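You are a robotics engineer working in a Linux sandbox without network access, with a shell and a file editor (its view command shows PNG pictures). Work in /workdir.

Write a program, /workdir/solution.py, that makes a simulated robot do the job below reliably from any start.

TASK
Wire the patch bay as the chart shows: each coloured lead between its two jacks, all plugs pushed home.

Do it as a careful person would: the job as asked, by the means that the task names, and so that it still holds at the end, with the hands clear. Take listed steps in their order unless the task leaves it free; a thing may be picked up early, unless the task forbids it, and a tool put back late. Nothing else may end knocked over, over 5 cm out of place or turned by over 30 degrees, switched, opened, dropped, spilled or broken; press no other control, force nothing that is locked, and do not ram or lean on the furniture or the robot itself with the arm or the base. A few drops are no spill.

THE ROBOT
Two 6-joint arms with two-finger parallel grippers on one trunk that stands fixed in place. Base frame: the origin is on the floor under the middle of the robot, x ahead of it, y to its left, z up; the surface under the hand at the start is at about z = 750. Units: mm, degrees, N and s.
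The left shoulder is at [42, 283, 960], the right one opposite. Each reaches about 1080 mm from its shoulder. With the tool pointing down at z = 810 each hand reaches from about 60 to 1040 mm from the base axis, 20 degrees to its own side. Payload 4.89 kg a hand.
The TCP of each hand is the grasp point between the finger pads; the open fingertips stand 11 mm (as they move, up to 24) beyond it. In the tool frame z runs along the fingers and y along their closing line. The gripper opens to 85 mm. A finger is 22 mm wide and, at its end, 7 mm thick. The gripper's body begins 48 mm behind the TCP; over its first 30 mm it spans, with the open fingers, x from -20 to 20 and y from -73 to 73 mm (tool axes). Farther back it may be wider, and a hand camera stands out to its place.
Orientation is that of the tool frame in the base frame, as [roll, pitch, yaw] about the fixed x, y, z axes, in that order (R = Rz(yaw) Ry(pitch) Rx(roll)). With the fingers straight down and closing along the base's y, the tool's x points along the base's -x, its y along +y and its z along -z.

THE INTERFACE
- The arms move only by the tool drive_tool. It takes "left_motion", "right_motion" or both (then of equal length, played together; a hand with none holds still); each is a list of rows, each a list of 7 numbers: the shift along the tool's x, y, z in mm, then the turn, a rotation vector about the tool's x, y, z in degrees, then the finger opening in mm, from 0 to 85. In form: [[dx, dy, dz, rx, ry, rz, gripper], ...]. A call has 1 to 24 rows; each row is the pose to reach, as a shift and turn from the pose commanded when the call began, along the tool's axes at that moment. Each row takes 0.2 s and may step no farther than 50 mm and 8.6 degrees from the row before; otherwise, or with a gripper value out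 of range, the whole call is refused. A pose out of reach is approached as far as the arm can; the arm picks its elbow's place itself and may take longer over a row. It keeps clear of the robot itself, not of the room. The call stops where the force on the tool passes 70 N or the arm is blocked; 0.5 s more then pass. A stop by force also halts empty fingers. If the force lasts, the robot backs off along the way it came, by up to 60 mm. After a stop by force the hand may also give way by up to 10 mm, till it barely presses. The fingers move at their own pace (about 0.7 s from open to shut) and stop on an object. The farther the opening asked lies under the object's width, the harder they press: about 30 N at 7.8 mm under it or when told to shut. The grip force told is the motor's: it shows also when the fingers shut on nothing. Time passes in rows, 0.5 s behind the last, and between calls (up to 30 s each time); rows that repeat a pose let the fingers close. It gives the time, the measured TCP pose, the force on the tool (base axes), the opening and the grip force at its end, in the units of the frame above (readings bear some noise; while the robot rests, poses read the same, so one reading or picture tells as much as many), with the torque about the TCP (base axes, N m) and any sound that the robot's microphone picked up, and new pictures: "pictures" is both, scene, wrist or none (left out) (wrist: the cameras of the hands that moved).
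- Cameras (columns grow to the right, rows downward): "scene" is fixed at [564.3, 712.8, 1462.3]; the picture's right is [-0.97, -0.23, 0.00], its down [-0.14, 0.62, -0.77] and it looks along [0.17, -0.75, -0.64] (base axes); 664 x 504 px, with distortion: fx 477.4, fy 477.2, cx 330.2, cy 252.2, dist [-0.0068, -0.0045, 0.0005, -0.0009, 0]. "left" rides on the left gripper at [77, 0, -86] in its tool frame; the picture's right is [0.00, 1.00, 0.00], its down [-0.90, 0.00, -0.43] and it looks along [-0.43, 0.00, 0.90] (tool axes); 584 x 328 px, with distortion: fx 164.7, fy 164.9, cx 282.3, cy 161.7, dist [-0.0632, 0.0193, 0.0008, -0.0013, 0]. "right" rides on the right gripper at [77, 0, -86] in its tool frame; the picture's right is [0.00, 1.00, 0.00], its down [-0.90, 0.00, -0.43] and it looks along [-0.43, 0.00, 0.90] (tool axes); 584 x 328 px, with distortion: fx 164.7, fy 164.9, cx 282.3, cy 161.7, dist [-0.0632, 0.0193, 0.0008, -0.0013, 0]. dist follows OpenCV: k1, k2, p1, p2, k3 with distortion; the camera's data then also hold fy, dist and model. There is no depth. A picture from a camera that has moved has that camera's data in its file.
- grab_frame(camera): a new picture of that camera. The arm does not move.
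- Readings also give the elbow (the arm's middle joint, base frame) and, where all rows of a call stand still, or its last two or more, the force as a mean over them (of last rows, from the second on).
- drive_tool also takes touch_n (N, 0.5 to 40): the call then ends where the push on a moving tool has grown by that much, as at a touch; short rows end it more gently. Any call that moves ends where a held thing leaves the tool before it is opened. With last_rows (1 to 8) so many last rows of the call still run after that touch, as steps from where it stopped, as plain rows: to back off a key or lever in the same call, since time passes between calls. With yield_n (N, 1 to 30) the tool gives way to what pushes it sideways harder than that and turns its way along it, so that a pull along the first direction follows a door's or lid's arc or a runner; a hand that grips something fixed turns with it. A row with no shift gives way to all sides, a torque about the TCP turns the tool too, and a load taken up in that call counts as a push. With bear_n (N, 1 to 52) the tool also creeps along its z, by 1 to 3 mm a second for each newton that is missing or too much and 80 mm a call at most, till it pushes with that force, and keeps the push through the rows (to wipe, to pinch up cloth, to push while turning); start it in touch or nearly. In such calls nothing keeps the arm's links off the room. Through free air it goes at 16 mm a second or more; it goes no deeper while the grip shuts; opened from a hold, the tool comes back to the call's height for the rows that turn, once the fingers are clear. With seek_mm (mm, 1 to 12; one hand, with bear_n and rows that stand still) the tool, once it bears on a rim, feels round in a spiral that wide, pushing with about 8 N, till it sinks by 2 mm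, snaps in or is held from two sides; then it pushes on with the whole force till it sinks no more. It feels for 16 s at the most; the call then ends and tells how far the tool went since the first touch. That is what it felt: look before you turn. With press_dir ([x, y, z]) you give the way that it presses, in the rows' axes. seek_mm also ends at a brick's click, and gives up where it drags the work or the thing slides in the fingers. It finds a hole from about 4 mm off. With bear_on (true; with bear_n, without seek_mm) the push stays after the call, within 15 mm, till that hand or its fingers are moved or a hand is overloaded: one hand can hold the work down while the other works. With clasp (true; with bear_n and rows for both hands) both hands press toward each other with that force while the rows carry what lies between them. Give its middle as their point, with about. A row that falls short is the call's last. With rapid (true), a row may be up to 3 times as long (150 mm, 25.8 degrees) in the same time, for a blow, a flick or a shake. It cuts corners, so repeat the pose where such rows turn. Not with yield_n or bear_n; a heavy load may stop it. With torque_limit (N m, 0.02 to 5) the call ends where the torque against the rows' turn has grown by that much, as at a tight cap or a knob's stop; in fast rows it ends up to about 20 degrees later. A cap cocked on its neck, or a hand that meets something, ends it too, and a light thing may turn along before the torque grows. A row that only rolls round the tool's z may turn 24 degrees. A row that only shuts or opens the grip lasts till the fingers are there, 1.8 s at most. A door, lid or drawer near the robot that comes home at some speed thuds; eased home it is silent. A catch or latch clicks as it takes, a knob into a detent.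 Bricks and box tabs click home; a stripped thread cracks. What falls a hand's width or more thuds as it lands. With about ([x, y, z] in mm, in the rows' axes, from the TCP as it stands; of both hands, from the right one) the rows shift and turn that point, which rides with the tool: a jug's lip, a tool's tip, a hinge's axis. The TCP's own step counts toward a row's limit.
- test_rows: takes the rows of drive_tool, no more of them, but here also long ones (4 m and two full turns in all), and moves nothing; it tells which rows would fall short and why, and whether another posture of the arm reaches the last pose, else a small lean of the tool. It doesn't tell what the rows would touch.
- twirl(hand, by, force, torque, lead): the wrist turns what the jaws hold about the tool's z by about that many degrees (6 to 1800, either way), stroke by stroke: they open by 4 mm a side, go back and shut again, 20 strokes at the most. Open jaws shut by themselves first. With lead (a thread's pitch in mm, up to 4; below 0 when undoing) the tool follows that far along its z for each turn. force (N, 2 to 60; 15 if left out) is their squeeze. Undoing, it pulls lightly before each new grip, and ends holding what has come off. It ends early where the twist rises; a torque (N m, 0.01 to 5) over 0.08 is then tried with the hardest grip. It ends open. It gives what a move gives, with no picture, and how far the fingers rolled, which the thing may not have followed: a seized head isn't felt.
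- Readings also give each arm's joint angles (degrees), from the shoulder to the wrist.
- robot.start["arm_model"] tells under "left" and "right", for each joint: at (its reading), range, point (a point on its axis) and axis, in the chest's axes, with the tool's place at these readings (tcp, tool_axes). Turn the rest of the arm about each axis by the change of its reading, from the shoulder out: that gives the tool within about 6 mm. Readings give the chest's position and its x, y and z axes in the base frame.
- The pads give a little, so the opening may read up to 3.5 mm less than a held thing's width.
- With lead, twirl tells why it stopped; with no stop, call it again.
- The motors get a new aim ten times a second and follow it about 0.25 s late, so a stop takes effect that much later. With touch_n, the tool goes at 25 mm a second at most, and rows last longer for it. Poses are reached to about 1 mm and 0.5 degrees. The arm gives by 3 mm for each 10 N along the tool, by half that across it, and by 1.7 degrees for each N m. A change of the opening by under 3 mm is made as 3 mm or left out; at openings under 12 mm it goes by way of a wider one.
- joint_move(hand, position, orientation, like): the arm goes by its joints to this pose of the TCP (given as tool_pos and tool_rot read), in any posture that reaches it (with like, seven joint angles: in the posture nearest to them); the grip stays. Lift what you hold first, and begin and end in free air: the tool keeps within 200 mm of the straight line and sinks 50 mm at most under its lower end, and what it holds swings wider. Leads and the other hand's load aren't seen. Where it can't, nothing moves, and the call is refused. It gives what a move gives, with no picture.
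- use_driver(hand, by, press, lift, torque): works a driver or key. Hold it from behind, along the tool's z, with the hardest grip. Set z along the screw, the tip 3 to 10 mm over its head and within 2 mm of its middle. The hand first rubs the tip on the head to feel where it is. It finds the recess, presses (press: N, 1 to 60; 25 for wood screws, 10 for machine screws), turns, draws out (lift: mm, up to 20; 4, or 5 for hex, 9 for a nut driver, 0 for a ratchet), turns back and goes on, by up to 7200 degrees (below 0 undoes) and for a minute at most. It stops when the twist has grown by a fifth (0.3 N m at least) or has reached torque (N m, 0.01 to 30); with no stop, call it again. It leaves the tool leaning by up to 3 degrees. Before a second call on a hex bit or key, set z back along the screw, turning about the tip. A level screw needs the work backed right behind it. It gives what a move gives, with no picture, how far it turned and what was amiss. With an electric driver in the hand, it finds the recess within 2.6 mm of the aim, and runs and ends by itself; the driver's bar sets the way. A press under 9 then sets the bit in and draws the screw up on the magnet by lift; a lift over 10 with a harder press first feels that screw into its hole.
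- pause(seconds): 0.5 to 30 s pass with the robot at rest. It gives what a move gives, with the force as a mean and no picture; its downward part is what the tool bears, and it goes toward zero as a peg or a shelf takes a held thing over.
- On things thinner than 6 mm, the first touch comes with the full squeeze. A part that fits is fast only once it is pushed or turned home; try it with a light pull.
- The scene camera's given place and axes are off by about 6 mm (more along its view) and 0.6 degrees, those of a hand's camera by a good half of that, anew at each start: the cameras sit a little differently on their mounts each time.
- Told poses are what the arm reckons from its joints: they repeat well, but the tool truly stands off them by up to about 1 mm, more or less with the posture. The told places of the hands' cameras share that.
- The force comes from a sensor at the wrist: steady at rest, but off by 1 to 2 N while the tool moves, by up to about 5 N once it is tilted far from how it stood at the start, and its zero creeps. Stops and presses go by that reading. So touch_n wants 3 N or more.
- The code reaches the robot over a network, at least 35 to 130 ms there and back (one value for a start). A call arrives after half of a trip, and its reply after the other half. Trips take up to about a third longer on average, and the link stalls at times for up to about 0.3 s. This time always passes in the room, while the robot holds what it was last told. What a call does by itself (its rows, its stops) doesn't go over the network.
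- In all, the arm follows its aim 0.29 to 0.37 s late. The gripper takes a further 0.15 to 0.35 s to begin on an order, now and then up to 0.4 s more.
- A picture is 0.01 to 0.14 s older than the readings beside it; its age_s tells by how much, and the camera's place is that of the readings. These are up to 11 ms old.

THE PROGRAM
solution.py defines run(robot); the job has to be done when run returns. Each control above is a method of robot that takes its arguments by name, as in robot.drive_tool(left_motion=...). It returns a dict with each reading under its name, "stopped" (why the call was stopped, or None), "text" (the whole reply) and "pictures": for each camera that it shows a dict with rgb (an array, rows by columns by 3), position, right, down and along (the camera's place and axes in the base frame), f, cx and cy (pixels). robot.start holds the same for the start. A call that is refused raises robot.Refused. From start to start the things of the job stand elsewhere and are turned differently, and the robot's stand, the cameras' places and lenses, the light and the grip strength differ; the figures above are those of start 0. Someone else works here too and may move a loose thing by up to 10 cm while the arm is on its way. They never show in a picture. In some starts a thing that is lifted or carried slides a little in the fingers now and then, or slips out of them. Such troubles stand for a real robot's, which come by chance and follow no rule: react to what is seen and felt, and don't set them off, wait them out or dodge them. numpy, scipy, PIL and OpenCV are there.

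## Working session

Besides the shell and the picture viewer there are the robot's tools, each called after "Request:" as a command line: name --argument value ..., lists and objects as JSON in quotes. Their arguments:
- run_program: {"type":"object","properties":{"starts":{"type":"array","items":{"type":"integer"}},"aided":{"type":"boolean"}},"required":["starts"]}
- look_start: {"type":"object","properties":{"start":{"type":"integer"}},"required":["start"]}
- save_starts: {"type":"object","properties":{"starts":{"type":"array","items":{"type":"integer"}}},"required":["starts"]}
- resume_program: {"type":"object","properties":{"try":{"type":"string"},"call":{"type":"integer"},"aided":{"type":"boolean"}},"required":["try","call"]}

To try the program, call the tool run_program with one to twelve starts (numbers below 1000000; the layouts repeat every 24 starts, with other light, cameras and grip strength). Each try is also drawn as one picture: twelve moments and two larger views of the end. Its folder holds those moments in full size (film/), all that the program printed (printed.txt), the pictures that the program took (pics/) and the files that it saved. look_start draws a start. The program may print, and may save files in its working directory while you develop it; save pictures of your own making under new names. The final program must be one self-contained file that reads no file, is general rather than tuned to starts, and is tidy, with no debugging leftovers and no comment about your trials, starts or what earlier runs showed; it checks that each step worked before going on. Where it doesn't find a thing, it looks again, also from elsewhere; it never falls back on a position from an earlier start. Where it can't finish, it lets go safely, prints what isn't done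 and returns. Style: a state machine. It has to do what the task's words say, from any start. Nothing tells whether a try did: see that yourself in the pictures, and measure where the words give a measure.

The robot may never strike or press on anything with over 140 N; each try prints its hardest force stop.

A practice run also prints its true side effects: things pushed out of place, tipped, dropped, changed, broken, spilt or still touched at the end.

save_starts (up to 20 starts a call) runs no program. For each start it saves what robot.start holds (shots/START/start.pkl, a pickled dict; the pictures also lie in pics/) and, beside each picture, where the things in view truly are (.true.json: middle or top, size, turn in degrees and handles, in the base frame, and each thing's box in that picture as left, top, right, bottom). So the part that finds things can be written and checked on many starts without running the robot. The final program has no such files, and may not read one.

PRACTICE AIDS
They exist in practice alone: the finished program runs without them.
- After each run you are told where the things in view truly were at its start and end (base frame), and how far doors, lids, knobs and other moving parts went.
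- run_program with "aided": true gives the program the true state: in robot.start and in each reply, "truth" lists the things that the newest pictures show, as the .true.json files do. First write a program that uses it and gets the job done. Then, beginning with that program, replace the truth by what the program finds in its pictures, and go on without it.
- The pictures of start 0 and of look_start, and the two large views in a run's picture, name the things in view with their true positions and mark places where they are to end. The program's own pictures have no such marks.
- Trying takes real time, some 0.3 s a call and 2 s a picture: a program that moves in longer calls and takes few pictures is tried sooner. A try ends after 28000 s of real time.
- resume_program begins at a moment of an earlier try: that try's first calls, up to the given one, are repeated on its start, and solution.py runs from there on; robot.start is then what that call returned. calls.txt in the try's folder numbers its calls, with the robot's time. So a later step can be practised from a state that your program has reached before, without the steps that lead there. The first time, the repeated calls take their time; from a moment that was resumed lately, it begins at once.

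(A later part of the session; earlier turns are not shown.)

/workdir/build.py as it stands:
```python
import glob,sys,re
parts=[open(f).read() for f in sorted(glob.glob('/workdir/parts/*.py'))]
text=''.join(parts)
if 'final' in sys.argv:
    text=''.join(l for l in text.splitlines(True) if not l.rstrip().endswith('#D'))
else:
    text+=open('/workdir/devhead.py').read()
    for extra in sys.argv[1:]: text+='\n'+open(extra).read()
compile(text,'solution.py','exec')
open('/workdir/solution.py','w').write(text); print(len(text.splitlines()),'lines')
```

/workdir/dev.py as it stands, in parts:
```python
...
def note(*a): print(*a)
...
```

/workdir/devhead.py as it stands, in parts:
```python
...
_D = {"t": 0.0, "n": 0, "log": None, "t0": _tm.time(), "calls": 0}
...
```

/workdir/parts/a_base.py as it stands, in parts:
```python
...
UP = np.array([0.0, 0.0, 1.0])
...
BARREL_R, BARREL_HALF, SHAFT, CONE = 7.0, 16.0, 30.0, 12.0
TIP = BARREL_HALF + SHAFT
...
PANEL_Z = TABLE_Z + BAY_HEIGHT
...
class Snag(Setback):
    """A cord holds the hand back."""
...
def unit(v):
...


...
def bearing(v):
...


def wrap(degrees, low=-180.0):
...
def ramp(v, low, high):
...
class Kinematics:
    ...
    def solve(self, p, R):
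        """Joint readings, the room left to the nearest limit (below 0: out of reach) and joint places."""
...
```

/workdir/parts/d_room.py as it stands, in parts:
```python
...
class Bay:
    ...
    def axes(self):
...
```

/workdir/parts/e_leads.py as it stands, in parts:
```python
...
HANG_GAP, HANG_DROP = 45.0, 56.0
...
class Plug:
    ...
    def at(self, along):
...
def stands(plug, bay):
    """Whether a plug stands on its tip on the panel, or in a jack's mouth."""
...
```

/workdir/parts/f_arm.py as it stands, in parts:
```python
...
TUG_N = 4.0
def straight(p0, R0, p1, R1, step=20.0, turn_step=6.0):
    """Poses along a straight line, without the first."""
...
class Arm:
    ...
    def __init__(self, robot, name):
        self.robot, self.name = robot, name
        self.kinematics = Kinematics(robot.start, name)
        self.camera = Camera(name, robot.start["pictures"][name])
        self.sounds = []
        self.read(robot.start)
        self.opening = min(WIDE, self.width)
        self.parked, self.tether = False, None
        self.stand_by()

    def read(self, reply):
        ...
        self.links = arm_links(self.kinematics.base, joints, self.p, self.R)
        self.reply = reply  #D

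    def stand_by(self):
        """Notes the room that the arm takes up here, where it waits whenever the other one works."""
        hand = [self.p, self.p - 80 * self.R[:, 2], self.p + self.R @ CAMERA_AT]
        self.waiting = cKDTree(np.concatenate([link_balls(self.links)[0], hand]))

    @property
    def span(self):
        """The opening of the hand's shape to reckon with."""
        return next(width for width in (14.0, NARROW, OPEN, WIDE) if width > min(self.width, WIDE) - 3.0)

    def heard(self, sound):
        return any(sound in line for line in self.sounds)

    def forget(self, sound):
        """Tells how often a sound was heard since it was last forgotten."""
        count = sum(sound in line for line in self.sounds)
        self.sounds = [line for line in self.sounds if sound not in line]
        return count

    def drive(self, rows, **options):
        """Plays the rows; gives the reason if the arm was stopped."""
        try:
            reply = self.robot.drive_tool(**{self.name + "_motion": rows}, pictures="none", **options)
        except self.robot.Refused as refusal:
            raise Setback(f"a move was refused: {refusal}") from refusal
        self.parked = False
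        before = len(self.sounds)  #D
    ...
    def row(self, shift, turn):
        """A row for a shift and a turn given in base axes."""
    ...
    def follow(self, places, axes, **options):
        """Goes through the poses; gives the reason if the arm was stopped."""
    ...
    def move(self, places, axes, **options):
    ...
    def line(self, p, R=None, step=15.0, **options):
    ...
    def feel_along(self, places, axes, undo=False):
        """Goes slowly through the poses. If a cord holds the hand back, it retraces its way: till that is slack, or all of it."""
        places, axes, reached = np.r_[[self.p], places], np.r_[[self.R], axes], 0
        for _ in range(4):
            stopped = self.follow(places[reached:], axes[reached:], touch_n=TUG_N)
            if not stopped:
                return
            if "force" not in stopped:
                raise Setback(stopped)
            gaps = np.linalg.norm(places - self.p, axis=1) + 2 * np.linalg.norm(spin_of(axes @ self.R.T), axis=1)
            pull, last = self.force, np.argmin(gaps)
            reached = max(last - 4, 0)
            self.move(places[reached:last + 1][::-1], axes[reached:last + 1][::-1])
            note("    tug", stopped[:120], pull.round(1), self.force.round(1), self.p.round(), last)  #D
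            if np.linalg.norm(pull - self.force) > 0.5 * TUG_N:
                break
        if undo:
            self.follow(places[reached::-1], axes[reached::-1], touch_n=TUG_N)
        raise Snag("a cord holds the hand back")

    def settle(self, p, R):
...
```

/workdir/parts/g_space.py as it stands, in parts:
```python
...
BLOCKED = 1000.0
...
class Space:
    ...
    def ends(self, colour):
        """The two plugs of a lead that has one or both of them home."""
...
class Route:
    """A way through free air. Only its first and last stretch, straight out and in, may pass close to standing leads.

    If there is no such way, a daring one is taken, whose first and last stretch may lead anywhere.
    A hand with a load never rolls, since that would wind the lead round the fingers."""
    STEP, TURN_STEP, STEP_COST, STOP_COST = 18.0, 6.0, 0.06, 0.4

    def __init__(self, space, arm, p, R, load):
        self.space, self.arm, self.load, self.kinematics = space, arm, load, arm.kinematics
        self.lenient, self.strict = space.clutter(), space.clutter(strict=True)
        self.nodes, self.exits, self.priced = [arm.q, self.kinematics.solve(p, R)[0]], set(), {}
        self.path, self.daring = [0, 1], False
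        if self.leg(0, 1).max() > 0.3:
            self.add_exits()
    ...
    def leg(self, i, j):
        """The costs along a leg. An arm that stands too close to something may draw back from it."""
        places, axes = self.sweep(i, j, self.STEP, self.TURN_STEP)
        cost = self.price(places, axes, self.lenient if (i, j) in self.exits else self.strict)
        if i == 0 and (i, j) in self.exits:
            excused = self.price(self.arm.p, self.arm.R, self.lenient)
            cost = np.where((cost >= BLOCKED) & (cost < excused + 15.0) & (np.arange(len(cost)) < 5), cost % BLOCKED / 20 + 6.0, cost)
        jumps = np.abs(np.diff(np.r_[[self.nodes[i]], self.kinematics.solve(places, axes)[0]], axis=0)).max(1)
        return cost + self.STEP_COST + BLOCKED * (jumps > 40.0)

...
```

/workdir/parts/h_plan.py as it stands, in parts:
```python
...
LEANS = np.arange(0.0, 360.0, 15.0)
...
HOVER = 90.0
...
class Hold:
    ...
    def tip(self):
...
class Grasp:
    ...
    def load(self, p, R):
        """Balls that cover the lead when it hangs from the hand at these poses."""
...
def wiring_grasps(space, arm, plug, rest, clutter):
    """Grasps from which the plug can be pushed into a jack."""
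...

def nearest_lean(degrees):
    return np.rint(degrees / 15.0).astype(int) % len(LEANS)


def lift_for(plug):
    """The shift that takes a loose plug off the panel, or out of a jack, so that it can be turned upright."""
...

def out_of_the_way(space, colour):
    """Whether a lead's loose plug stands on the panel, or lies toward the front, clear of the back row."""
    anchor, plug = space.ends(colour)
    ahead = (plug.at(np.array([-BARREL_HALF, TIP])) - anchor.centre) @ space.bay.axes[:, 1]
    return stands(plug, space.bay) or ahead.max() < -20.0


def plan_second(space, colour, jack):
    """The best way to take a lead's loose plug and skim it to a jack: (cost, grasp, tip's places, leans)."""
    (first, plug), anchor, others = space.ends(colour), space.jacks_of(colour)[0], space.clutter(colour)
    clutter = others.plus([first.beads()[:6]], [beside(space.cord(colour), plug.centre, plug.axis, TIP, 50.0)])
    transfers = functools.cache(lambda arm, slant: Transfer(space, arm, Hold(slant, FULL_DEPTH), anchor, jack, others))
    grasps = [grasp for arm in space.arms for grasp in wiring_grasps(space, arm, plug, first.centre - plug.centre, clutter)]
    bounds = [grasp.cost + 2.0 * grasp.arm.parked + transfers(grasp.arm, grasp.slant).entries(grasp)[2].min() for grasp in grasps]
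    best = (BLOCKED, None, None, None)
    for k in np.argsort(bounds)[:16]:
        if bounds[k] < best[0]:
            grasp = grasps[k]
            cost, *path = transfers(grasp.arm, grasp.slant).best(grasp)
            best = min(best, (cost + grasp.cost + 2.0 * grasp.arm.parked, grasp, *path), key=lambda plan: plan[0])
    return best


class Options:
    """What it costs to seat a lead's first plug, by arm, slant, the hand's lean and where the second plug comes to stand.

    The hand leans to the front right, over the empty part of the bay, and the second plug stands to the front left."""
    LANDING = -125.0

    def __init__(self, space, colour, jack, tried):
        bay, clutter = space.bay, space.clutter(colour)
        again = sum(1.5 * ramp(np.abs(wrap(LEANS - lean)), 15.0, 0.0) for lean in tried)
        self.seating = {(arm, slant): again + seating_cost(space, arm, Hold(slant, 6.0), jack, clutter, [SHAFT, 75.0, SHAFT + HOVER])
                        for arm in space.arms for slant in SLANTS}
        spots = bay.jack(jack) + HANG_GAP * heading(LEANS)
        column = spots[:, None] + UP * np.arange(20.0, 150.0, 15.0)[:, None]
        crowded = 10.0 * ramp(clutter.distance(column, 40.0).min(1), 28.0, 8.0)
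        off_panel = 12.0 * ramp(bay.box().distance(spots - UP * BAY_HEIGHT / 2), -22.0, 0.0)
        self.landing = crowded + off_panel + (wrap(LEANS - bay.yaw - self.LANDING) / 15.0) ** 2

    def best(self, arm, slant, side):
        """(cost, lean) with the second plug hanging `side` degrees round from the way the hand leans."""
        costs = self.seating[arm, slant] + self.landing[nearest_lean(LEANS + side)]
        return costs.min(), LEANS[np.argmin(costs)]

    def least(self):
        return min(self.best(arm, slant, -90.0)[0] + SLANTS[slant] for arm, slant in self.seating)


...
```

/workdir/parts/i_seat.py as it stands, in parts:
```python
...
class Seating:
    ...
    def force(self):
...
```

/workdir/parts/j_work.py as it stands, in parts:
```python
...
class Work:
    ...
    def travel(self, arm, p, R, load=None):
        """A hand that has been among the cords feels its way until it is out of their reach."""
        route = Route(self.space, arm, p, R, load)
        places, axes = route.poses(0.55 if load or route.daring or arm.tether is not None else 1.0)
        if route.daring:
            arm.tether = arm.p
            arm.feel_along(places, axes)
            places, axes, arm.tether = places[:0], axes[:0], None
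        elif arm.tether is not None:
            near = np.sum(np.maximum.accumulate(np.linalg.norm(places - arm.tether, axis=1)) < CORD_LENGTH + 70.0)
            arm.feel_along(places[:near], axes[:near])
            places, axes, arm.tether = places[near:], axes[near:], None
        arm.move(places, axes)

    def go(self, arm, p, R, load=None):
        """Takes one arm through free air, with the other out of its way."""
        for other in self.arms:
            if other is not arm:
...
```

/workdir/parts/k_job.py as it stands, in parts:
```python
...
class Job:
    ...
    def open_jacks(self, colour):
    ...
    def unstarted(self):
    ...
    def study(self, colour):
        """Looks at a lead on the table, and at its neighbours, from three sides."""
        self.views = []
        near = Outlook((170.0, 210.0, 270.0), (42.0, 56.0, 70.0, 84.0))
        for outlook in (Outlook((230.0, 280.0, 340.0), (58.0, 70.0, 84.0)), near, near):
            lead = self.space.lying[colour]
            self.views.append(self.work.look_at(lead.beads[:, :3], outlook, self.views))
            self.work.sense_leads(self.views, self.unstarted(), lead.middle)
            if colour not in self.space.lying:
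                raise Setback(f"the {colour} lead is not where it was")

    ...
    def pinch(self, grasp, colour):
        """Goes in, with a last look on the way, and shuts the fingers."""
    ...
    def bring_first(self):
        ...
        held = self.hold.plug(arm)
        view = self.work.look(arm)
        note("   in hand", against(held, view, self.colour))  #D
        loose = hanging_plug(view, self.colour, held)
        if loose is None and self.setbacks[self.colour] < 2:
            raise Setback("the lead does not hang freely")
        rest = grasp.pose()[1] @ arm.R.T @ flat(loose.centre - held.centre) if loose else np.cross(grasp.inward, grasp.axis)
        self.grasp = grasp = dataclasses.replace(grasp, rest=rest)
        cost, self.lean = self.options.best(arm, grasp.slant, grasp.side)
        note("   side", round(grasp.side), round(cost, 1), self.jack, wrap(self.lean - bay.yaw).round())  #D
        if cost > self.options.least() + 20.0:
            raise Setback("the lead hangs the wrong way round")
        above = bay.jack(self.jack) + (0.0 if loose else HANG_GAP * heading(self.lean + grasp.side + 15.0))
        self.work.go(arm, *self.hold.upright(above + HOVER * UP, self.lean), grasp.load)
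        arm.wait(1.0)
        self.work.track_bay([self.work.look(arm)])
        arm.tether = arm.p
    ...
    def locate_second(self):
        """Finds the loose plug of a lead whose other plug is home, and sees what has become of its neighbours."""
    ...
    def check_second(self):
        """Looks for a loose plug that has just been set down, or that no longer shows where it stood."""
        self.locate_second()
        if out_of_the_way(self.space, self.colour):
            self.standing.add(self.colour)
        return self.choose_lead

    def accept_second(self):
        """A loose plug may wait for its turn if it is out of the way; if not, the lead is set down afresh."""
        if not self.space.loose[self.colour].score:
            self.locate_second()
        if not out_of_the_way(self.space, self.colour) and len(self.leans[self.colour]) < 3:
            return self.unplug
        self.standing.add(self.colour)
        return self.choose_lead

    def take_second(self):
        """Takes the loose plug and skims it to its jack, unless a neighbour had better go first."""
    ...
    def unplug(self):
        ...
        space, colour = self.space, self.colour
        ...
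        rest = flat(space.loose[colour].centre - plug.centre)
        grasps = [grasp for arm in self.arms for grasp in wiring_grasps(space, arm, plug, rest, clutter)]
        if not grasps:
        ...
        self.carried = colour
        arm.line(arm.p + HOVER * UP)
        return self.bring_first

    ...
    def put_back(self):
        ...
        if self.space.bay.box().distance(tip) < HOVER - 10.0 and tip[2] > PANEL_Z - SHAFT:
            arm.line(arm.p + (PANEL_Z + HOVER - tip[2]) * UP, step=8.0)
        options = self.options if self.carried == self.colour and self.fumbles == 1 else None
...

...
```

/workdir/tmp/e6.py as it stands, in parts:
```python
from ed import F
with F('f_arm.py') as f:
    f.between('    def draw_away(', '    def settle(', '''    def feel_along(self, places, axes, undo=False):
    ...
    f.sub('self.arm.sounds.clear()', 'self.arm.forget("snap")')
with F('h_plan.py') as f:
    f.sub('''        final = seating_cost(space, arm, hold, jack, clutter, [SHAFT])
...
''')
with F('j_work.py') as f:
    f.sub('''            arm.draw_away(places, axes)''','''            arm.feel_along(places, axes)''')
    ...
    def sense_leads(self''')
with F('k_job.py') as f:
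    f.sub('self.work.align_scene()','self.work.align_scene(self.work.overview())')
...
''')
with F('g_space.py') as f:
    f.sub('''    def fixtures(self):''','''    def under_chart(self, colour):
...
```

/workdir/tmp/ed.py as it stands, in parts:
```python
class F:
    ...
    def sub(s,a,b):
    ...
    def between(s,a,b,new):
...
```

```bash
cd /workdir && mkdir -p bak/r019 && cp parts/* bak/r019/ && cat parts/e_leads.py
```

```text
# ------------------------------------------------------------ plugs and leads

LYING_Z = TABLE_Z + BARREL_R
HANG_GAP, HANG_DROP = 45.0, 56.0
ALONG_CORD = np.linspace(0, np.pi, 27)


def beads(points, radii):
    """Balls that stand for a thin thing: rows of x, y, z and radius."""
    points = np.reshape(points, (-1, 3))
    return np.c_[points, np.broadcast_to(radii, len(points))]


NO_BEADS = beads(np.zeros((0, 3)), 0.0)


class Plug:
    """The middle of a plug's barrel and the direction of its tip."""

    def __init__(self, centre, axis, score=1.0):
        self.centre, self.axis, self.score = np.array(centre, float), unit(axis), float(score)

    def at(self, along):
        return self.centre + np.multiply.outer(along, self.axis)

    def beads(self):
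        return beads(self.at([-25, -19, -11, -4, 4, 11, 22, 32, 42]), [4.5, 5, 7, 7, 7, 7, 3.2, 3.2, 3.2])

    def distance(self, points):
        return segment_distance(points, self.at(-BARREL_HALF - CONE), self.at(TIP))


def seated_plug(bay, jack):
    return Plug(bay.jack(jack) + UP * BARREL_HALF, -UP)


def arch(first, second):
    """Evenly spaced points where the cord between two standing plugs should run."""
    t = np.linspace(0, 1, len(ALONG_CORD))[:, None]
    a, b = first.at(-BARREL_HALF - CONE), second.at(-BARREL_HALF - CONE)
    curves = [(1 - t) ** 3 * a + 3 * t * (1 - t) ** 2 * (a - k * first.axis) + 3 * t * t * (1 - t) * (b - k * second.axis)
              + t ** 3 * b for k in range(40, 200, 8)]
    curve = min(curves, key=lambda c: abs(np.linalg.norm(np.diff(c, axis=0), axis=1).sum() - CORD_LENGTH))
    run = np.r_[0.0, np.cumsum(np.linalg.norm(np.diff(curve, axis=0), axis=1))]
    return np.stack([np.interp(t[:, 0] * run[-1], run, curve[:, k]) for k in range(3)], -1)


class Sag:
    """How a standing cord departs from its arch, and the doubt that is left about it."""
    MODES = np.stack([np.sin(ALONG_CORD) * np.sin(k * ALONG_CORD) / k for k in (1, 2, 3)], -1)

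    def __init__(self, bends=np.zeros((3, 3)), doubt=10.0):
        self.bends, self.doubt = bends, doubt

    def beads(self, curve):
        return beads(curve + self.MODES @ self.bends, CORD_R + self.doubt * np.sin(ALONG_CORD) ** 2)

    def refit(self, views, colour, curve):
        """The sag that the views show, or this one if they show too little of the cord."""
        layers, chance, bends = [], np.random.default_rng(0), self.bends
        for view in views:
            own, known = np.moveaxis(view.layer(colour), -1, 0)
            own = own * (known if colour == "white" else view.clear)
            pixels = cv2.distanceTransform((own < 0.35).astype(np.uint8), cv2.DIST_L2, 3)
            scale = np.linalg.norm(curve.mean(0) - view.pose()[0]) / view.focal[0]
            layers.append(np.dstack([np.minimum(pixels * scale, 25.0), np.maximum(known, own)]).astype(np.float32))

        def misfit(points):
            gap, known = np.moveaxis([view.sample(points, layer) for view, layer in zip(views, layers)], -1, 0)
            return (gap * known + 4.0 * (1 - known)).mean((0, -1)), known.sum(0)

        for size in np.geomspace(25.0, 1.5, 12):
            tries = bends + chance.normal(size=(200, 3, 3)) * size
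            curves = curve + self.MODES @ tries
            stretch = np.linalg.norm(np.diff(curves, axis=1), axis=2).sum(1) - CORD_LENGTH
            cost = misfit(curves)[0] + (stretch / 25.0) ** 2 + ((tries - self.bends) ** 2).sum((1, 2)) / 70.0 ** 2
            bends = tries[np.argsort(cost)[:16]].mean(0)
        gap, known = misfit(curve + self.MODES @ bends)
        return Sag(bends, 3.0 + 7.0 * ramp(gap, 2.0, 5.0)) if np.mean(known > 1.5) > 0.7 and gap < 6.0 else self


# A plug's outline: along its axis, across it, which end face bulges there, the outward normal, and a weight.
OUTLINE = np.array([(along, side * BARREL_R, 0, 0, side, 1.0) for along in (-13, -6.5, 0, 6.5, 13) for side in (-1, 1)]
                   + [(along, side * 4.5, 0, 0, side, 0.8) for along in (-21, -27) for side in (-1, 1)]
                   + [(BARREL_HALF, side * across, 1, 1, 0, 1.0) for across in (4.2, 5.2) for side in (-1, 1)]
                   + [(-BARREL_HALF, side * 6.3, -1, -1, 0, 0.5) for side in (-1, 1)])


def contrast_fit(view, edge, step, body):
    """The fit of a white plug before things that may be white too: it must be even along its barrel and change at its outline."""
    count, weight = len(OUTLINE), OUTLINE[:, -1] / OUTLINE[:, -1].sum()
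    inside, outside, body = np.split(view.sample(np.concatenate([edge - step, edge + step, body], 1), view.shades), [count, 2 * count], axis=1)
    seen = view.sample(edge, view.clear) * weight
    change = (inside - outside)[..., :3]
    change = np.linalg.norm(change, axis=-1) * np.where(change[..., 0] > 0, 1.0, 0.6)
    lines = np.stack([inside[:, 0:10:2, 0], inside[:, 1:10:2, 0]], 1)
    uneven = np.minimum(np.abs(np.diff(lines, axis=-1)).mean((1, 2)) + np.abs(np.diff(body[..., 0], axis=-1)).mean(1), 1.0)
    fit = dot(seen, (0.3 + 0.7 * inside[..., 3]) * np.tanh(1.4 * change))
    return fit - seen.sum(1) * (0.06 + 0.4 * uneven + 0.4 * (1 - body[..., 3]).mean(1)), seen.sum(1)


def outline_fit(view, colour, centres, axes, reach, low):
    """How well plugs at these poses explain one view (0 to 1), and how much of their outline it shows."""
    eye = view.pose()[0]
    ray = unit(centres - eye)
    across = unit(np.cross(axes, ray))
    onward = np.cross(ray, across)
    along, side, face, normal_onward, normal_across, weight = OUTLINE.T
    bulge = np.abs(dot(axes, ray))[:, None] * face * np.sqrt(BARREL_R ** 2 - side ** 2)
    edge = (centres[:, None] + axes[:, None] * along[:, None] + across[:, None] * side[:, None]
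            + onward[:, None] * bulge[..., None])
    pixel = np.linalg.norm(centres - eye, axis=1) / view.focal[0]
    step = ((onward[:, None] * normal_onward[:, None] + across[:, None] * normal_across[:, None])
            * np.maximum(reach, 1.7 * pixel)[:, None, None])
    ends = centres[:, None] + axes[:, None] * np.array([[-33.0], [-10.0], [0.0], [10.0], [36.0], [54.0]])
    if colour == "white" and not low:
        return contrast_fit(view, edge, step, ends[:, 1:4])
    values = view.sample(np.concatenate([edge - step, edge + step, ends], 1), view.layer(colour, low))
    (inside, outside, ends), n = np.split(values, [len(side), 2 * len(side)], axis=1), weight.sum()
    seen = inside[..., 1] * (0.4 + 0.6 * outside[..., 1]) * weight
    cord, body, past = ends[:, 0, 0] * ends[:, 0, 1], ends[:, 1:4], ends[:, 4:, 0] * ends[:, 4:, 1]
    hollow = ((1 - body[..., 0]) * body[..., 1]).mean(1)
    fit = (dot(seen, inside[..., 0] - outside.prod(-1)) / n + 0.08 * cord - 0.3 * hollow
           - 0.08 * past @ ([0.0, 2.0] if colour == "white" else [1.0, 1.0]))
    return fit, seen.sum(1) / n


def plug_scores(views, colour, centres, axes, reach=0.0, low=False):
    fits, seen = np.mean([outline_fit(view, colour, centres, axes, reach, low) for view in views], axis=0)
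    return fits / (0.4 + 0.6 * seen)


def refine_plug(views, colour, plug, lying=False, spread=3.0, rounds=11, bay=None):
    """Moves the plug to where it fits the views best; a lying plug stays flat on the table, and no tip sinks into a given bay."""
    chance = np.random.default_rng(0)
    free = np.array([1.0, 1.0, 0.0 if lying else 1.0])
    centre, axis = plug.centre, unit(plug.axis * free)
    if lying:
        centre = flat(centre) + UP * LYING_Z
    for k in range(rounds):
        size = spread * (0.12 / spread) ** (k / (rounds - 1))
        centres = centre + chance.normal(size=(120, 3)) * size * free
        axes = unit(axis + chance.normal(size=(120, 3)) * size / 14 * free)
        sunk = bay.sunk(centres + TIP * axes) if bay else 0.0
        best = np.argsort(plug_scores(views, colour, centres, axes, size, lying) - 0.03 * sunk)[-12:]
        centre, axis = centres[best].mean(0), unit(axes[best].mean(0))
    return Plug(centre, axis, plug_scores(views, colour, centre[None], axis[None], low=lying)[0])


def stoutness(view, colour, spots, low):
    """How far the colour round each spot is as thick as a barrel, and whether the view shows the spot."""
    layer = view.layer(colour, low)
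    inner = cv2.distanceTransform((layer[..., 0] > 0.4).astype(np.uint8), cv2.DIST_L2, 3)
    depth, known = np.moveaxis(view.sample(spots, np.dstack([inner, layer[..., 1]])), -1, 0)
    radius = depth * np.linalg.norm(spots - view.pose()[0], axis=-1) / view.focal[0]
    return ramp(radius, 1.5, 7.0) * known, known


def spread_out(points, merit, spacing, count):
    """Indices of the best points that keep their spacing from one another."""
    left, chosen = np.argsort(-merit), []
    spacing = np.broadcast_to(spacing, len(points))
    while len(left) and len(chosen) < count:
        chosen.append(left[0])
        left = left[np.linalg.norm(points[left] - points[left[0]], axis=1) > spacing[left[0]]]
    return np.array(chosen, int)


def sphere(count):
    height = np.linspace(-1, 1, count)
    return heading(np.arange(count) * 137.508) * np.sqrt(1 - height ** 2)[:, None] + UP * height[:, None]


def find_plugs(views, colour, spots, lying):
    """The plugs of a colour whose barrels lie near some of the spots, the clearest first."""
    stout, known = np.sum([stoutness(view, colour, spots, lying) for view in views], axis=0)
    merit = stout / (0.7 * known + 0.3 * len(views))
    spots, merit = spots[merit > 0.3], merit[merit > 0.3]
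    ways = heading(np.arange(0.0, 360.0, 8.0)) if lying else sphere(260)
    axes, shifts = np.repeat(ways, 3, axis=0), np.tile([-7.0, 0.0, 7.0], len(ways))[:, None]
    guesses = []
    for spot in spots[spread_out(spots, merit, 7.0, 14)]:
        scores = plug_scores(views, colour, spot + axes * shifts, axes, 3.5, lying)
        best = np.argmax(scores)
        guesses.append(Plug(spot + axes[best] * shifts[best], axes[best], scores[best]))
    plugs = []
    for guess in sorted(guesses, key=lambda g: -g.score)[:7]:
        if guess.score > 0.2 and all(np.linalg.norm(guess.centre - plug.centre) > 8 or dot(guess.axis, plug.axis) < 0.8
                                     for plug in plugs):
            plugs.append(refine_plug(views, colour, guess, lying))
    found = []
    for plug in sorted(plugs, key=lambda p: -p.score):
        if plug.score > 0.35 and all(other.distance(plug.centre) > 10 for other in found):
            found.append(plug)
    return found


def settle_plug(views, colour, plug, spread=2.0):
    """Refines a plug on the table, which lies flat unless the views clearly show it raised."""
    lying = refine_plug(views, colour, plug, True, spread)
    if len(views) < 2:
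        return lying
    raised = refine_plug(views, colour, plug, False, spread)
    flat_score = plug_scores(views, colour, lying.centre[None], lying.axis[None])[0]
    lifted = raised.centre[2] > LYING_Z + 3.0 and raised.score > flat_score + 0.05
    return raised if lifted else lying


def hanging_plug(view, colour, held):
    """The second plug of a lead that hangs from an upright one, or None if it does not show."""
    way, gap, drop, tilt = (grid.reshape(-1, 1) for grid in np.mgrid[0:360:4.0, -15:16:3.0, -18:100:6.0, -0.2:0.3:0.2])
    gap = gap + 22.0 * ramp(drop, 10.0, 50.0)
    centres = held.centre + heading(way[:, 0]) * (HANG_GAP + gap) - UP * (HANG_DROP + drop)
    axes = unit(-UP - tilt * heading(way[:, 0]))
    scores = plug_scores([view], colour, centres, axes, 3.0)
    best = np.argmax(scores - 0.03 * np.hypot(gap[:, 0] / 10.0, drop[:, 0] / 25.0))
    note("   hanging", (centres[best] - held.centre).round(), tilt[best].round(1), round(scores[best], 2), against(Plug(centres[best], axes[best]), view, colour))  #D
    return Plug(centres[best], axes[best], scores[best]) if scores[best] > 0.5 else None


def stands(plug, bay):
    """Whether a plug stands on its tip on the panel, or in a jack's mouth."""
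    return angle_between(plug.axis, -UP) < 50.0 and bay.box().distance(plug.at(TIP)) < 10.0


def absence(views, colour, plug, slack):
    """How clearly the views show that a plug is not within the slack of its place, from 0 to 1."""
    shifts = slack * np.mgrid[-1:1.1:0.25, -1:1.1:0.25, -0.5:0.6:0.5].reshape(3, -1).T
    barrels = plug.at(np.array([-12.0, -4.0, 4.0, 12.0])) + shifts[:, None]
    own, known = np.moveaxis([view.sample(barrels, view.layer(colour)) for view in views], -1, 0)
    return ((1 - own) * known).mean((0, 2)).min()


def standing_plugs(views, colour, bay, anchor):
    """Plugs that stand on their tips on the panel near a seated one, and lean more or less toward it."""
    ways = sphere(300)[240:]
    spots = plane_grid(flat(anchor.centre), bay.axes, (100.0, 100.0), 4.0).reshape(-1, 3)
    spots = spots[np.linalg.norm(flat(spots - anchor.centre), axis=1) > 16.0]
    spots, axes = np.repeat(spots, len(ways), axis=0), np.tile(-ways, (len(spots), 1))
    centres = spots + UP * (PANEL_Z - 1.0 - TIP * axes[:, 2:])
    likely = (bay.box().distance(centres + TIP * axes) < 2.0) & (dot(flat(axes), unit(flat(spots - anchor.centre))) > -0.15)
    centres, axes = centres[likely], axes[likely]
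    likely = np.mean([view.sample(centres, view.layer(colour)) @ [1.0, -1.0] for view in views], axis=0) > -0.45
    centres, axes = centres[likely], axes[likely]
    if len(centres) == 0:
        return []
    scores = plug_scores(views, colour, centres, axes, 3.0)
    guesses = spread_out(np.c_[centres, 25.0 * axes], scores, 9.0, 5)
    plugs = [refine_plug(views, colour, Plug(centres[k], axes[k]), bay=bay) for k in guesses if scores[k] > 0.15]
    return [plug for plug in plugs if stands(plug, bay) and plug.score > 0.35]


def loose_plugs(views, colour, bay, anchor):
    """Plugs near a seated one, those that stand on the panel first; others count only if they show very clearly."""
    plugs = standing_plugs(views, colour, bay, anchor)
    if max((plug.score for plug in plugs), default=0.0) < 0.65:
        spots = anchor.centre + np.mgrid[-150:151:4.5, -150:151:4.5, -62:60:4.5].reshape(3, -1).T
        spots = spots[(anchor.distance(spots) > 12.0) & (bay.box().distance(spots) > 4.0)]
        plugs += [plug for plug in find_plugs(views, colour, spots, False) if plug.score > 0.55 and bay.sunk(plug.at(TIP)) < 6.0]
    plugs = sorted((plug for plug in plugs if anchor.distance(plug.centre) > 11.0), key=lambda plug: -plug.score - 0.08 * stands(plug, bay))
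    note("   second", [((p.centre - anchor.centre) @ bay.axes).round().tolist() + [round(p.score, 2), (p.axis @ bay.axes)[:2].round(2).tolist()] for p in plugs[:3]])  #D
    return plugs


def trace_lead(views, colour, table, floor, step):
    """Beads along the lead that shows over a grid just above the table (NaN where none can lie)."""
    heights, usable = np.arange(TABLE_Z + CORD_R, TABLE_Z + 42.0, 1.5), np.isfinite(floor[..., 0])
    middle, found = floor[usable].mean(0), NO_BEADS
    for view in sorted(views, key=lambda v: angle_between(v.pose()[0] - middle, UP)):
        eye, fit = view.pose()[0], np.zeros(usable.shape)
        fit[usable] = view.sample(floor[usable], view.layer(colour, True)).prod(-1)
        filled = ndimage.binary_opening(fit > 0.3, np.ones((2, 2))) if step < 3 else fit > 0.3
        radius = (ndimage.distance_transform_edt(filled) - 0.5) * step
        if radius.max() > 24.0:
            filled &= ndimage.distance_transform_edt(radius <= 24.0) * step > 45.0
        merit = radius + 6.0 * ndimage.gaussian_filter(fit, 2.5 / step)
        ridge = filled & (merit > ndimage.maximum_filter(merit, 3) - 1.2)
        if not ridge.any():
            continue
        chosen = spread_out(floor[ridge], merit[ridge], np.maximum(radius[ridge] + 1.5, 6.5), 200)
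        spots, radii = floor[ridge][chosen], np.clip(radius[ridge][chosen] - 1.0, CORD_R, BARREL_R)
        rays = eye + (spots - eye)[:, None] * ((heights - eye[2]) / (middle[2] - eye[2]))[:, None]
        agreement, known = np.zeros((2,) + rays.shape[:2])
        for other in views:
            if other is not view:
                layer = other.layer(colour, True)
                own, shown = np.moveaxis(other.sample(rays, cv2.GaussianBlur(layer, (0, 0), 0.8)), -1, 0)
                agreement, known = agreement + own * shown, known + shown
        agreement = (agreement + 0.25 * 0.3) / (known + 0.25)
        neighbours = np.exp(-0.5 * (np.linalg.norm(spots[:, None] - spots, axis=-1) / 9.0) ** 2)
        smooth = neighbours @ agreement / neighbours.sum(1, keepdims=True) - 0.003 * np.abs(heights - LYING_Z)
        best = np.arange(len(spots)), np.argmax(smooth, axis=1)
        new = beads(rays[best], radii)
        explained = segment_distance(found[:, None, :3], rays[:, 0], rays[:, -1]) < found[:, 3:] + 4.0
        found = np.concatenate([found, new[(agreement[best] > 0.2) & ~explained.any(0)]])
    inner = table.margin(found[:, :3]) > 14.0
    if not inner.any():
        return NO_BEADS
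    found = found[cKDTree(found[inner, :3]).query(found[:, :3])[0] < 25.0]
    gaps = np.linalg.norm(found[:, None, :3] - found[:, :3], axis=-1)
    labels = csgraph.connected_components(gaps < 20.0)[1]
    sizes = np.bincount(labels, found[:, 3] / CORD_R * (table.margin(found[:, :3]) > 14.0))
    near = gaps[labels == np.argmax(sizes)].min(0) < 55.0
    return found[np.isin(labels, labels[near]) & (sizes[labels] > 6.5)]


def lying_plugs(views, colour, trace):
    """The plugs of a traced lead, as far as they can be made out."""
    stout = flat(trace[trace[:, 3] > 3.5, :3]) + UP * LYING_Z
    if len(stout) == 0:
        return []
    spots = (stout[:, None] + plane_grid(np.zeros(3), np.eye(3), (3, 3), 3.0).reshape(-1, 3)).reshape(-1, 3)
    plugs = [settle_plug(views, colour, plug) for plug in find_plugs(views, colour, spots, True)[:2]]
    return [plug for plug in plugs if plug.score > 0.5]


class Lead:
    """A lead on the table: beads along its cord, and its plugs as far as they were made out."""

    def __init__(self, cord, plugs=()):
        self.plugs = list(plugs)
        for plug in self.plugs:
            cord = cord[plug.distance(cord[:, :3]) > BARREL_R + 4]
        self.cord = cord
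        self.beads = np.concatenate([cord] + [plug.beads() for plug in self.plugs])
        self.middle = self.beads[:, :3].mean(0)

    def rest(self, plug):
        """The way from one plug to the rest of the lead."""
        others = [other.centre for other in self.plugs if other is not plug]
        return (others[0] if others else self.middle) - plug.centre
```

```bash
cd /workdir && cat tmp/ed.py; grep -n "unplug" -A12 runs/019_start45/log.txt | cut -c1-220 | head -40; grep -c "STATE unplug" runs/01[5-9]_start*/log.txt | grep -v ":0"
```

```text
class F:
    def __init__(s,f): s.f='/workdir/parts/'+f if '/' not in f else f; s.s=open(s.f).read()
    def __enter__(s): return s
    def __exit__(s,t,*a):
        if t is None: open(s.f,'w').write(s.s)
    def sub(s,a,b):
        assert s.s.count(a)==1,(a[:70],s.s.count(a)); s.s=s.s.replace(a,b)
    def between(s,a,b,new):
        i=s.s.index(a); j=s.s.index(b,i) if b else len(s.s); s.s=s.s[:i]+new+s.s[j:]
1195:[2460.7 c1138 p211] STATE unplug blue
1196-[2460.7 c1138 p211]     route  left [0, 19, 1] [(2.5, 0.1), (158.5, 37.4)]
1197-[2470.0 c1142 p212]    last look [0. 0. 0.] 0.0 0.89 1.0 | TRUE along 0.0 off [0.7 0.8 0. ] ang 0.0
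1198-[2477.3 c1146 p212]    width 14.0 25.0 [ 0.1 -0.5  0.1] [-0.7 -5.5  3.7]
1199-[2480.7 c1147 p212]     sound ['heard: pop']
1200-[2480.7 c1147 p212]    pulled [-1.5 -5.9 -8.6] 14.0
1201-[2482.8 c1148 p212]     sound ['heard: pop']
1202-[2482.8 c1148 p212] STATE bring_first blue
1203-[2482.8 c1148 p212]     route  left [0, 5, 1] [(5.3, 2.6), (0.5, 0.1)]
1204-[2489.9 c1150 p212]     tug stopped in row 7 (left hand): the force on the tool changed by as much as was asked; the commanded pose now lies on the  [ -1.1  -0.6 -17.1] [ -1.1   1.6 -15.1] [828.  50. 970.] 5
1205-[2489.9 c1150 p212] SETBACK a cord holds the hand back
1206-[2489.9 c1150 p212] STATE recover blue
1207-[2489.9 c1150 p212]     route  left [0, 8, 2, 1] [(2.5, 1.6), (0.9, 0.1), (6.1, 1.6)]
runs/015_start0/log.txt:5
runs/015_start10/log.txt:2
runs/015_start11/log.txt:5
runs/015_start14/log.txt:5
runs/015_start5/log.txt:3
runs/016_start12/log.txt:2
runs/016_start19/log.txt:1
runs/016_start3/log.txt:2
runs/016_start7/log.txt:2
runs/019_start35/log.txt:1
runs/019_start39/log.txt:1
runs/019_start45/log.txt:1
```

```bash
cd /workdir/tmp && cat > e20.py <<'E'
from ed import F
with F('f_arm.py') as f:
    f.sub("""        self.sounds = []
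        self.read(robot.start)
""","""        self.sounds, self.idle = [], collections.deque([np.zeros(7)], 60)
        self.read(robot.start)
""")
    f.sub("""    def heard(self, sound):""","""    @property
    def pull(self):
        \"\"\"The force on the tool, less what the sensor reads in free air at this tilt.\"\"\"
        tilts, forces = np.hsplit(np.array(self.idle), [4])
        offsets = np.linalg.solve(tilts.T @ tilts + 0.1 * np.eye(4), tilts.T @ forces)
        return self.force - np.r_[self.R[:, 2] + UP, 1.0] @ offsets

    def tare(self):
        \"\"\"Notes what the force sensor reads in free air.\"\"\"
        note("    tare", self.name, self.pull.round(1), len(self.idle)) if np.linalg.norm(self.pull) > 1.8 else None  #D
        if np.linalg.norm(self.pull) < 1.5 * TUG_N:
            self.idle.append(np.r_[self.R[:, 2] + UP, 1.0, self.force])

    def heard(self, sound):""")
    f.sub("""            note("    tug", stopped[:120], pull.round(1), self.force.round(1), self.p.round(), last)  #D
            if np.linalg.norm(pull - self.force) > 0.5 * TUG_N:
                break
        if undo:
            self.follow(places[reached::-1], axes[reached::-1], touch_n=TUG_N)
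        raise Snag("a cord holds the hand back")
""","""            note("    tug", stopped[:20], pull.round(1), self.pull.round(1), self.p.round(), last)  #D
            if max(np.linalg.norm(pull - self.pull), 0.5 * np.linalg.norm(pull)) > 0.5 * TUG_N:
                break
        if undo:
            self.follow(places[reached::-1], axes[reached::-1], touch_n=TUG_N)
        self.slacken()
        raise Snag("a cord holds the hand back")

    def slacken(self):
        \"\"\"Gives way to whatever pulls at the hand.\"\"\"
        for _ in range(12):
            if np.linalg.norm(self.pull) > TUG_N:
                note("    slacken", self.pull.round(1))  #D
                self.line(self.p + 5.0 * unit(self.pull))
""")
    f.sub("pull, last = self.force, np.argmin(gaps)","pull, last = self.pull, np.argmin(gaps)")
with F('j_work.py') as f:
    f.sub("""        arm.move(places, axes)

    def go(""","""        arm.move(places, axes)
        if load is None:
            arm.tare()

    def go(""")
with F('g_space.py') as f:
    f.sub("STEP, TURN_STEP, STEP_COST, STOP_COST = 18.0, 6.0, 0.06, 0.4","STEP, TURN_STEP, STEP_COST, STOP_COST, ENTANGLING = 18.0, 6.0, 0.06, 0.4, 28.0")
    f.sub("""        return cost + self.STEP_COST + BLOCKED * (jumps > 40.0)""","""        return cost + self.STEP_COST + BLOCKED * ((jumps > 40.0) | (i > 0) & (cost > self.ENTANGLING))""")
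with F('h_plan.py') as f:
    f.between("def out_of_the_way(","def plan_second(","")
    f.sub("""class Options:""","""def may_wait(space, colour, jack):
    \"\"\"Whether a lead's loose plug is easy to take, and stands on the panel or lies toward the front, clear of the back row.\"\"\"
    anchor, plug = space.ends(colour)
    ahead = (plug.at(np.array([-BARREL_HALF, TIP])) - anchor.centre) @ space.bay.axes[:, 1]
    note("   may wait", colour, ((plug.centre - anchor.centre) @ space.bay.axes).round(), round(plan_second(space, colour, jack)[0]))  #D
    return (stands(plug, space.bay) or ahead.max() < -20.0) and plan_second(space, colour, jack)[0] < 22.0


class Options:""")
    f.sub("""        self.landing = crowded + off_panel + (wrap(LEANS - bay.yaw - self.LANDING) / 15.0) ** 2

    def best(self, arm, slant, side):
        \"\"\"(cost, lean) with the second plug hanging `side` degrees round from the way the hand leans.\"\"\"
        costs = self.seating[arm, slant] + self.landing[nearest_lean(LEANS + side)]
        return costs.min(), LEANS[np.argmin(costs)]
""","""        astray = wrap(LEANS - bay.yaw - self.LANDING)
        self.landing = crowded + off_panel + (astray / 15.0) ** 2 + 5.0 * ramp(astray, -5.0, -25.0)

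    def best(self, arm, slant, side, drop=62.0):
        \"\"\"(cost, lean) with the second plug hanging `side` degrees round from the way the hand leans and `drop` below the first.

        The higher that plug hangs, the more it swings to the left as it is set down.\"\"\"
        swerve = np.clip(drop - 71.0, -22.0, 6.0)
        costs = self.seating[arm, slant] + np.interp(LEANS + side + swerve, LEANS, self.landing, period=360.0)
        return costs.min(), LEANS[np.argmin(costs)]
""")
    f.sub("""def nearest_lean(degrees):
    return np.rint(degrees / 15.0).astype(int) % len(LEANS)


""","")
    f.sub("LANDING = -125.0","LANDING = -123.0")
with F('k_job.py') as f:
    f.sub("cost, self.lean = self.options.best(arm, grasp.slant, grasp.side)","cost, self.lean = self.options.best(arm, grasp.slant, grasp.side, held.centre[2] - loose.centre[2] if loose else HANG_DROP)")
    f.sub("""        if out_of_the_way(self.space, self.colour):
            self.standing.add(self.colour)""","""        if self.colour not in self.standing and may_wait(self.space, self.colour, self.open_jacks(self.colour)[0]):
            self.standing.add(self.colour)""")
    f.sub("""        if not out_of_the_way(self.space, self.colour) and len(self.leans[self.colour]) < 3:
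            return self.unplug""","""        if len(self.leans[self.colour]) < 5 and not may_wait(self.space, self.colour, self.open_jacks(self.colour)[0]):
            return self.unplug""")
    f.sub("grasps = [grasp for arm in self.arms for grasp in wiring_grasps(space, arm, plug, rest, clutter)]","grasps = [grasp for arm in self.arms for grasp in wiring_grasps(space, arm, plug, rest, clutter) if grasp.cost < 25.0]")
    f.sub("""        self.views = []
        self.pinch(grasp, colour)
        arm = grasp.arm
""","""        note("  unplug grasp", grasp.arm.name, round(grasp.cost, 1), grasp.slant, round(grasp.side), round(wrap(bearing(-grasp.inward) - space.bay.yaw)))  #D
        self.views = []
        self.pinch(grasp, colour)
        arm = grasp.arm
""")
    f.sub("""        arm.line(arm.p + HOVER * UP)
        return self.bring_first""","""        arm.feel_along(*straight(arm.p, arm.R, arm.p + HOVER * UP, arm.R, 8.0))
        return self.bring_first""")
    f.sub("""            arm.line(arm.p + (PANEL_Z + HOVER - tip[2]) * UP, step=8.0)""","""            arm.feel_along(*straight(arm.p, arm.R, arm.p + (PANEL_Z + HOVER - tip[2]) * UP, arm.R, 8.0))""")
E
python3 e20.py; grep -n "nearest_lean\|out_of_the_way" ../parts/*; grep -n "self.leans" ../parts/k_job.py
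```

```text
17:        self.leans, self.standing = collections.defaultdict(list), set()
102:        self.options = Options(space, colour, min(self.wiring[colour]), self.leans[colour])
273:            self.leans[colour].append(self.lean)
321:        if len(self.leans[self.colour]) < 5 and not may_wait(self.space, self.colour, self.open_jacks(self.colour)[0]):
360:        jack, lean = space.jacks_of(colour)[0], self.leans[colour][-1]
363:        self.leans[colour].append(lean)
```

```bash
cd /workdir/tmp && cat > e21.py <<'E'
from ed import F
with F('h_plan.py') as f:
    f.between("def may_wait(","class Options:",'''def well_placed(space, colour, jack, limit):
    """Whether a lead's loose plug can be taken at less than the given cost, and keeps clear of the back row."""
    anchor, plug = space.ends(colour)
    ahead = (plug.at(np.array([-BARREL_HALF, TIP])) - anchor.centre) @ space.bay.axes[:, 1]
    note("   placed", colour, ((plug.centre - anchor.centre) @ space.bay.axes).round(), round(plan_second(space, colour, jack)[0]))  #D
    return (stands(plug, space.bay) or ahead.max() < -20.0) and plan_second(space, colour, jack)[0] < limit


''')
with F('k_job.py') as f:
    f.between("    def check_second(self):","    def take_second(self):",'''    def may_wait(self):
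        """Whether the loose plug can stay where it is till its turn; it needs more room if other leads are still to come."""
        return well_placed(self.space, self.colour, self.open_jacks(self.colour)[0], 22.0 if self.unstarted() else 35.0)

    def check_second(self):
        """Looks for a loose plug that has just been set down, or that no longer shows where it stood."""
        self.locate_second()
        if self.colour not in self.standing and self.may_wait():
            self.standing.add(self.colour)
        return self.choose_lead

    def accept_second(self):
        """A lead whose loose plug stands badly is set down afresh, twice at the most."""
        if not self.space.loose[self.colour].score:
            self.locate_second()
        if len(self.leans[self.colour]) < 5 and not self.may_wait():
            return self.unplug
        self.standing.add(self.colour)
        return self.choose_lead

''')
E
python3 e21.py; cd ..; cat > tmp/x_force.py <<'E'
class Job(Job):
    def may_wait(self):
        if _D.get("force") is None:
            _D["force"] = _os.getcwd().rstrip("/").split("start")[-1].split("/")[0] in ("50", "52", "55")
            note("cwd", _os.getcwd(), _D["force"])
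        return super().may_wait() and not (_D["force"] and len(self.leans[self.colour]) < 2)
E
python3 build.py tmp/x_abort.py tmp/x_force.py; grep -rh "getcwd\|cwd" runs/00*/log.txt runs/00*/printed.txt 2>/dev/null | head -3; ls -la runs/020_start0 | head
```

```text
2766 lines
total 1560
drwxr-xr-x  5 agent agent    4096 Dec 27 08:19 .
drwxr-xr-x 81 agent agent    4096 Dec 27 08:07 ..
-rw-r--r--  1 agent agent    3829 Jan  1  1970 calls.txt
drwxr-xr-x  2 agent agent    4096 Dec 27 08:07 d
drwxr-xr-x  2 agent agent    4096 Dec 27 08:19 film
-rw-r--r--  1 agent agent 1401035 Jan  1  1970 film.png
-rw-r--r--  1 agent agent    3053 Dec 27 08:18 log.txt
drwxr-xr-x  2 agent agent    4096 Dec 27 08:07 pics
-rw-r--r--  1 agent agent       0 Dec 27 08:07 printed.txt
```

```bash
cd /workdir && python3 - <<'E'
import pickle
ps=[[round(float(v)) for v in pickle.load(open(f'shots/{s}/start.pkl','rb'))['left_tool_pos']] for s in range(24)]
print(ps)
open('tmp/x_force.py','w').write(f'''_LAYOUTS = np.array({ps})
class Job(Job):
    def may_wait(self):
        layout = int(np.argmin(np.linalg.norm(_LAYOUTS - self.work.robot.start["left_tool_pos"], axis=1)))
        note("layout", layout)
        return super().may_wait() and not (layout in (2, 4, 7) and len(self.leans[self.colour]) < 2)
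''')
E
python3 build.py tmp/x_abort.py tmp/x_force.py
```

```text
[[636, 208, 1040], [543, 137, 1061], [521, 208, 1084], [208, 914, 1049], [587, 228, 1012], [531, 180, 1118], [658, 262, 1047], [583, 160, 1084], [622, 143, 1076], [418, 567, 1124], [652, 243, 1024], [621, 235, 1053], [548, 118, 1099], [422, 560, 1115], [544, 137, 1117], [611, 187, 1044], [541, 148, 1047], [557, 62, 1076], [551, 102, 1108], [553, 87, 1079], [636, 243, 1102], [712, 313, 1022], [542, 143, 1053], [541, 146, 1051]]
2766 lines
```

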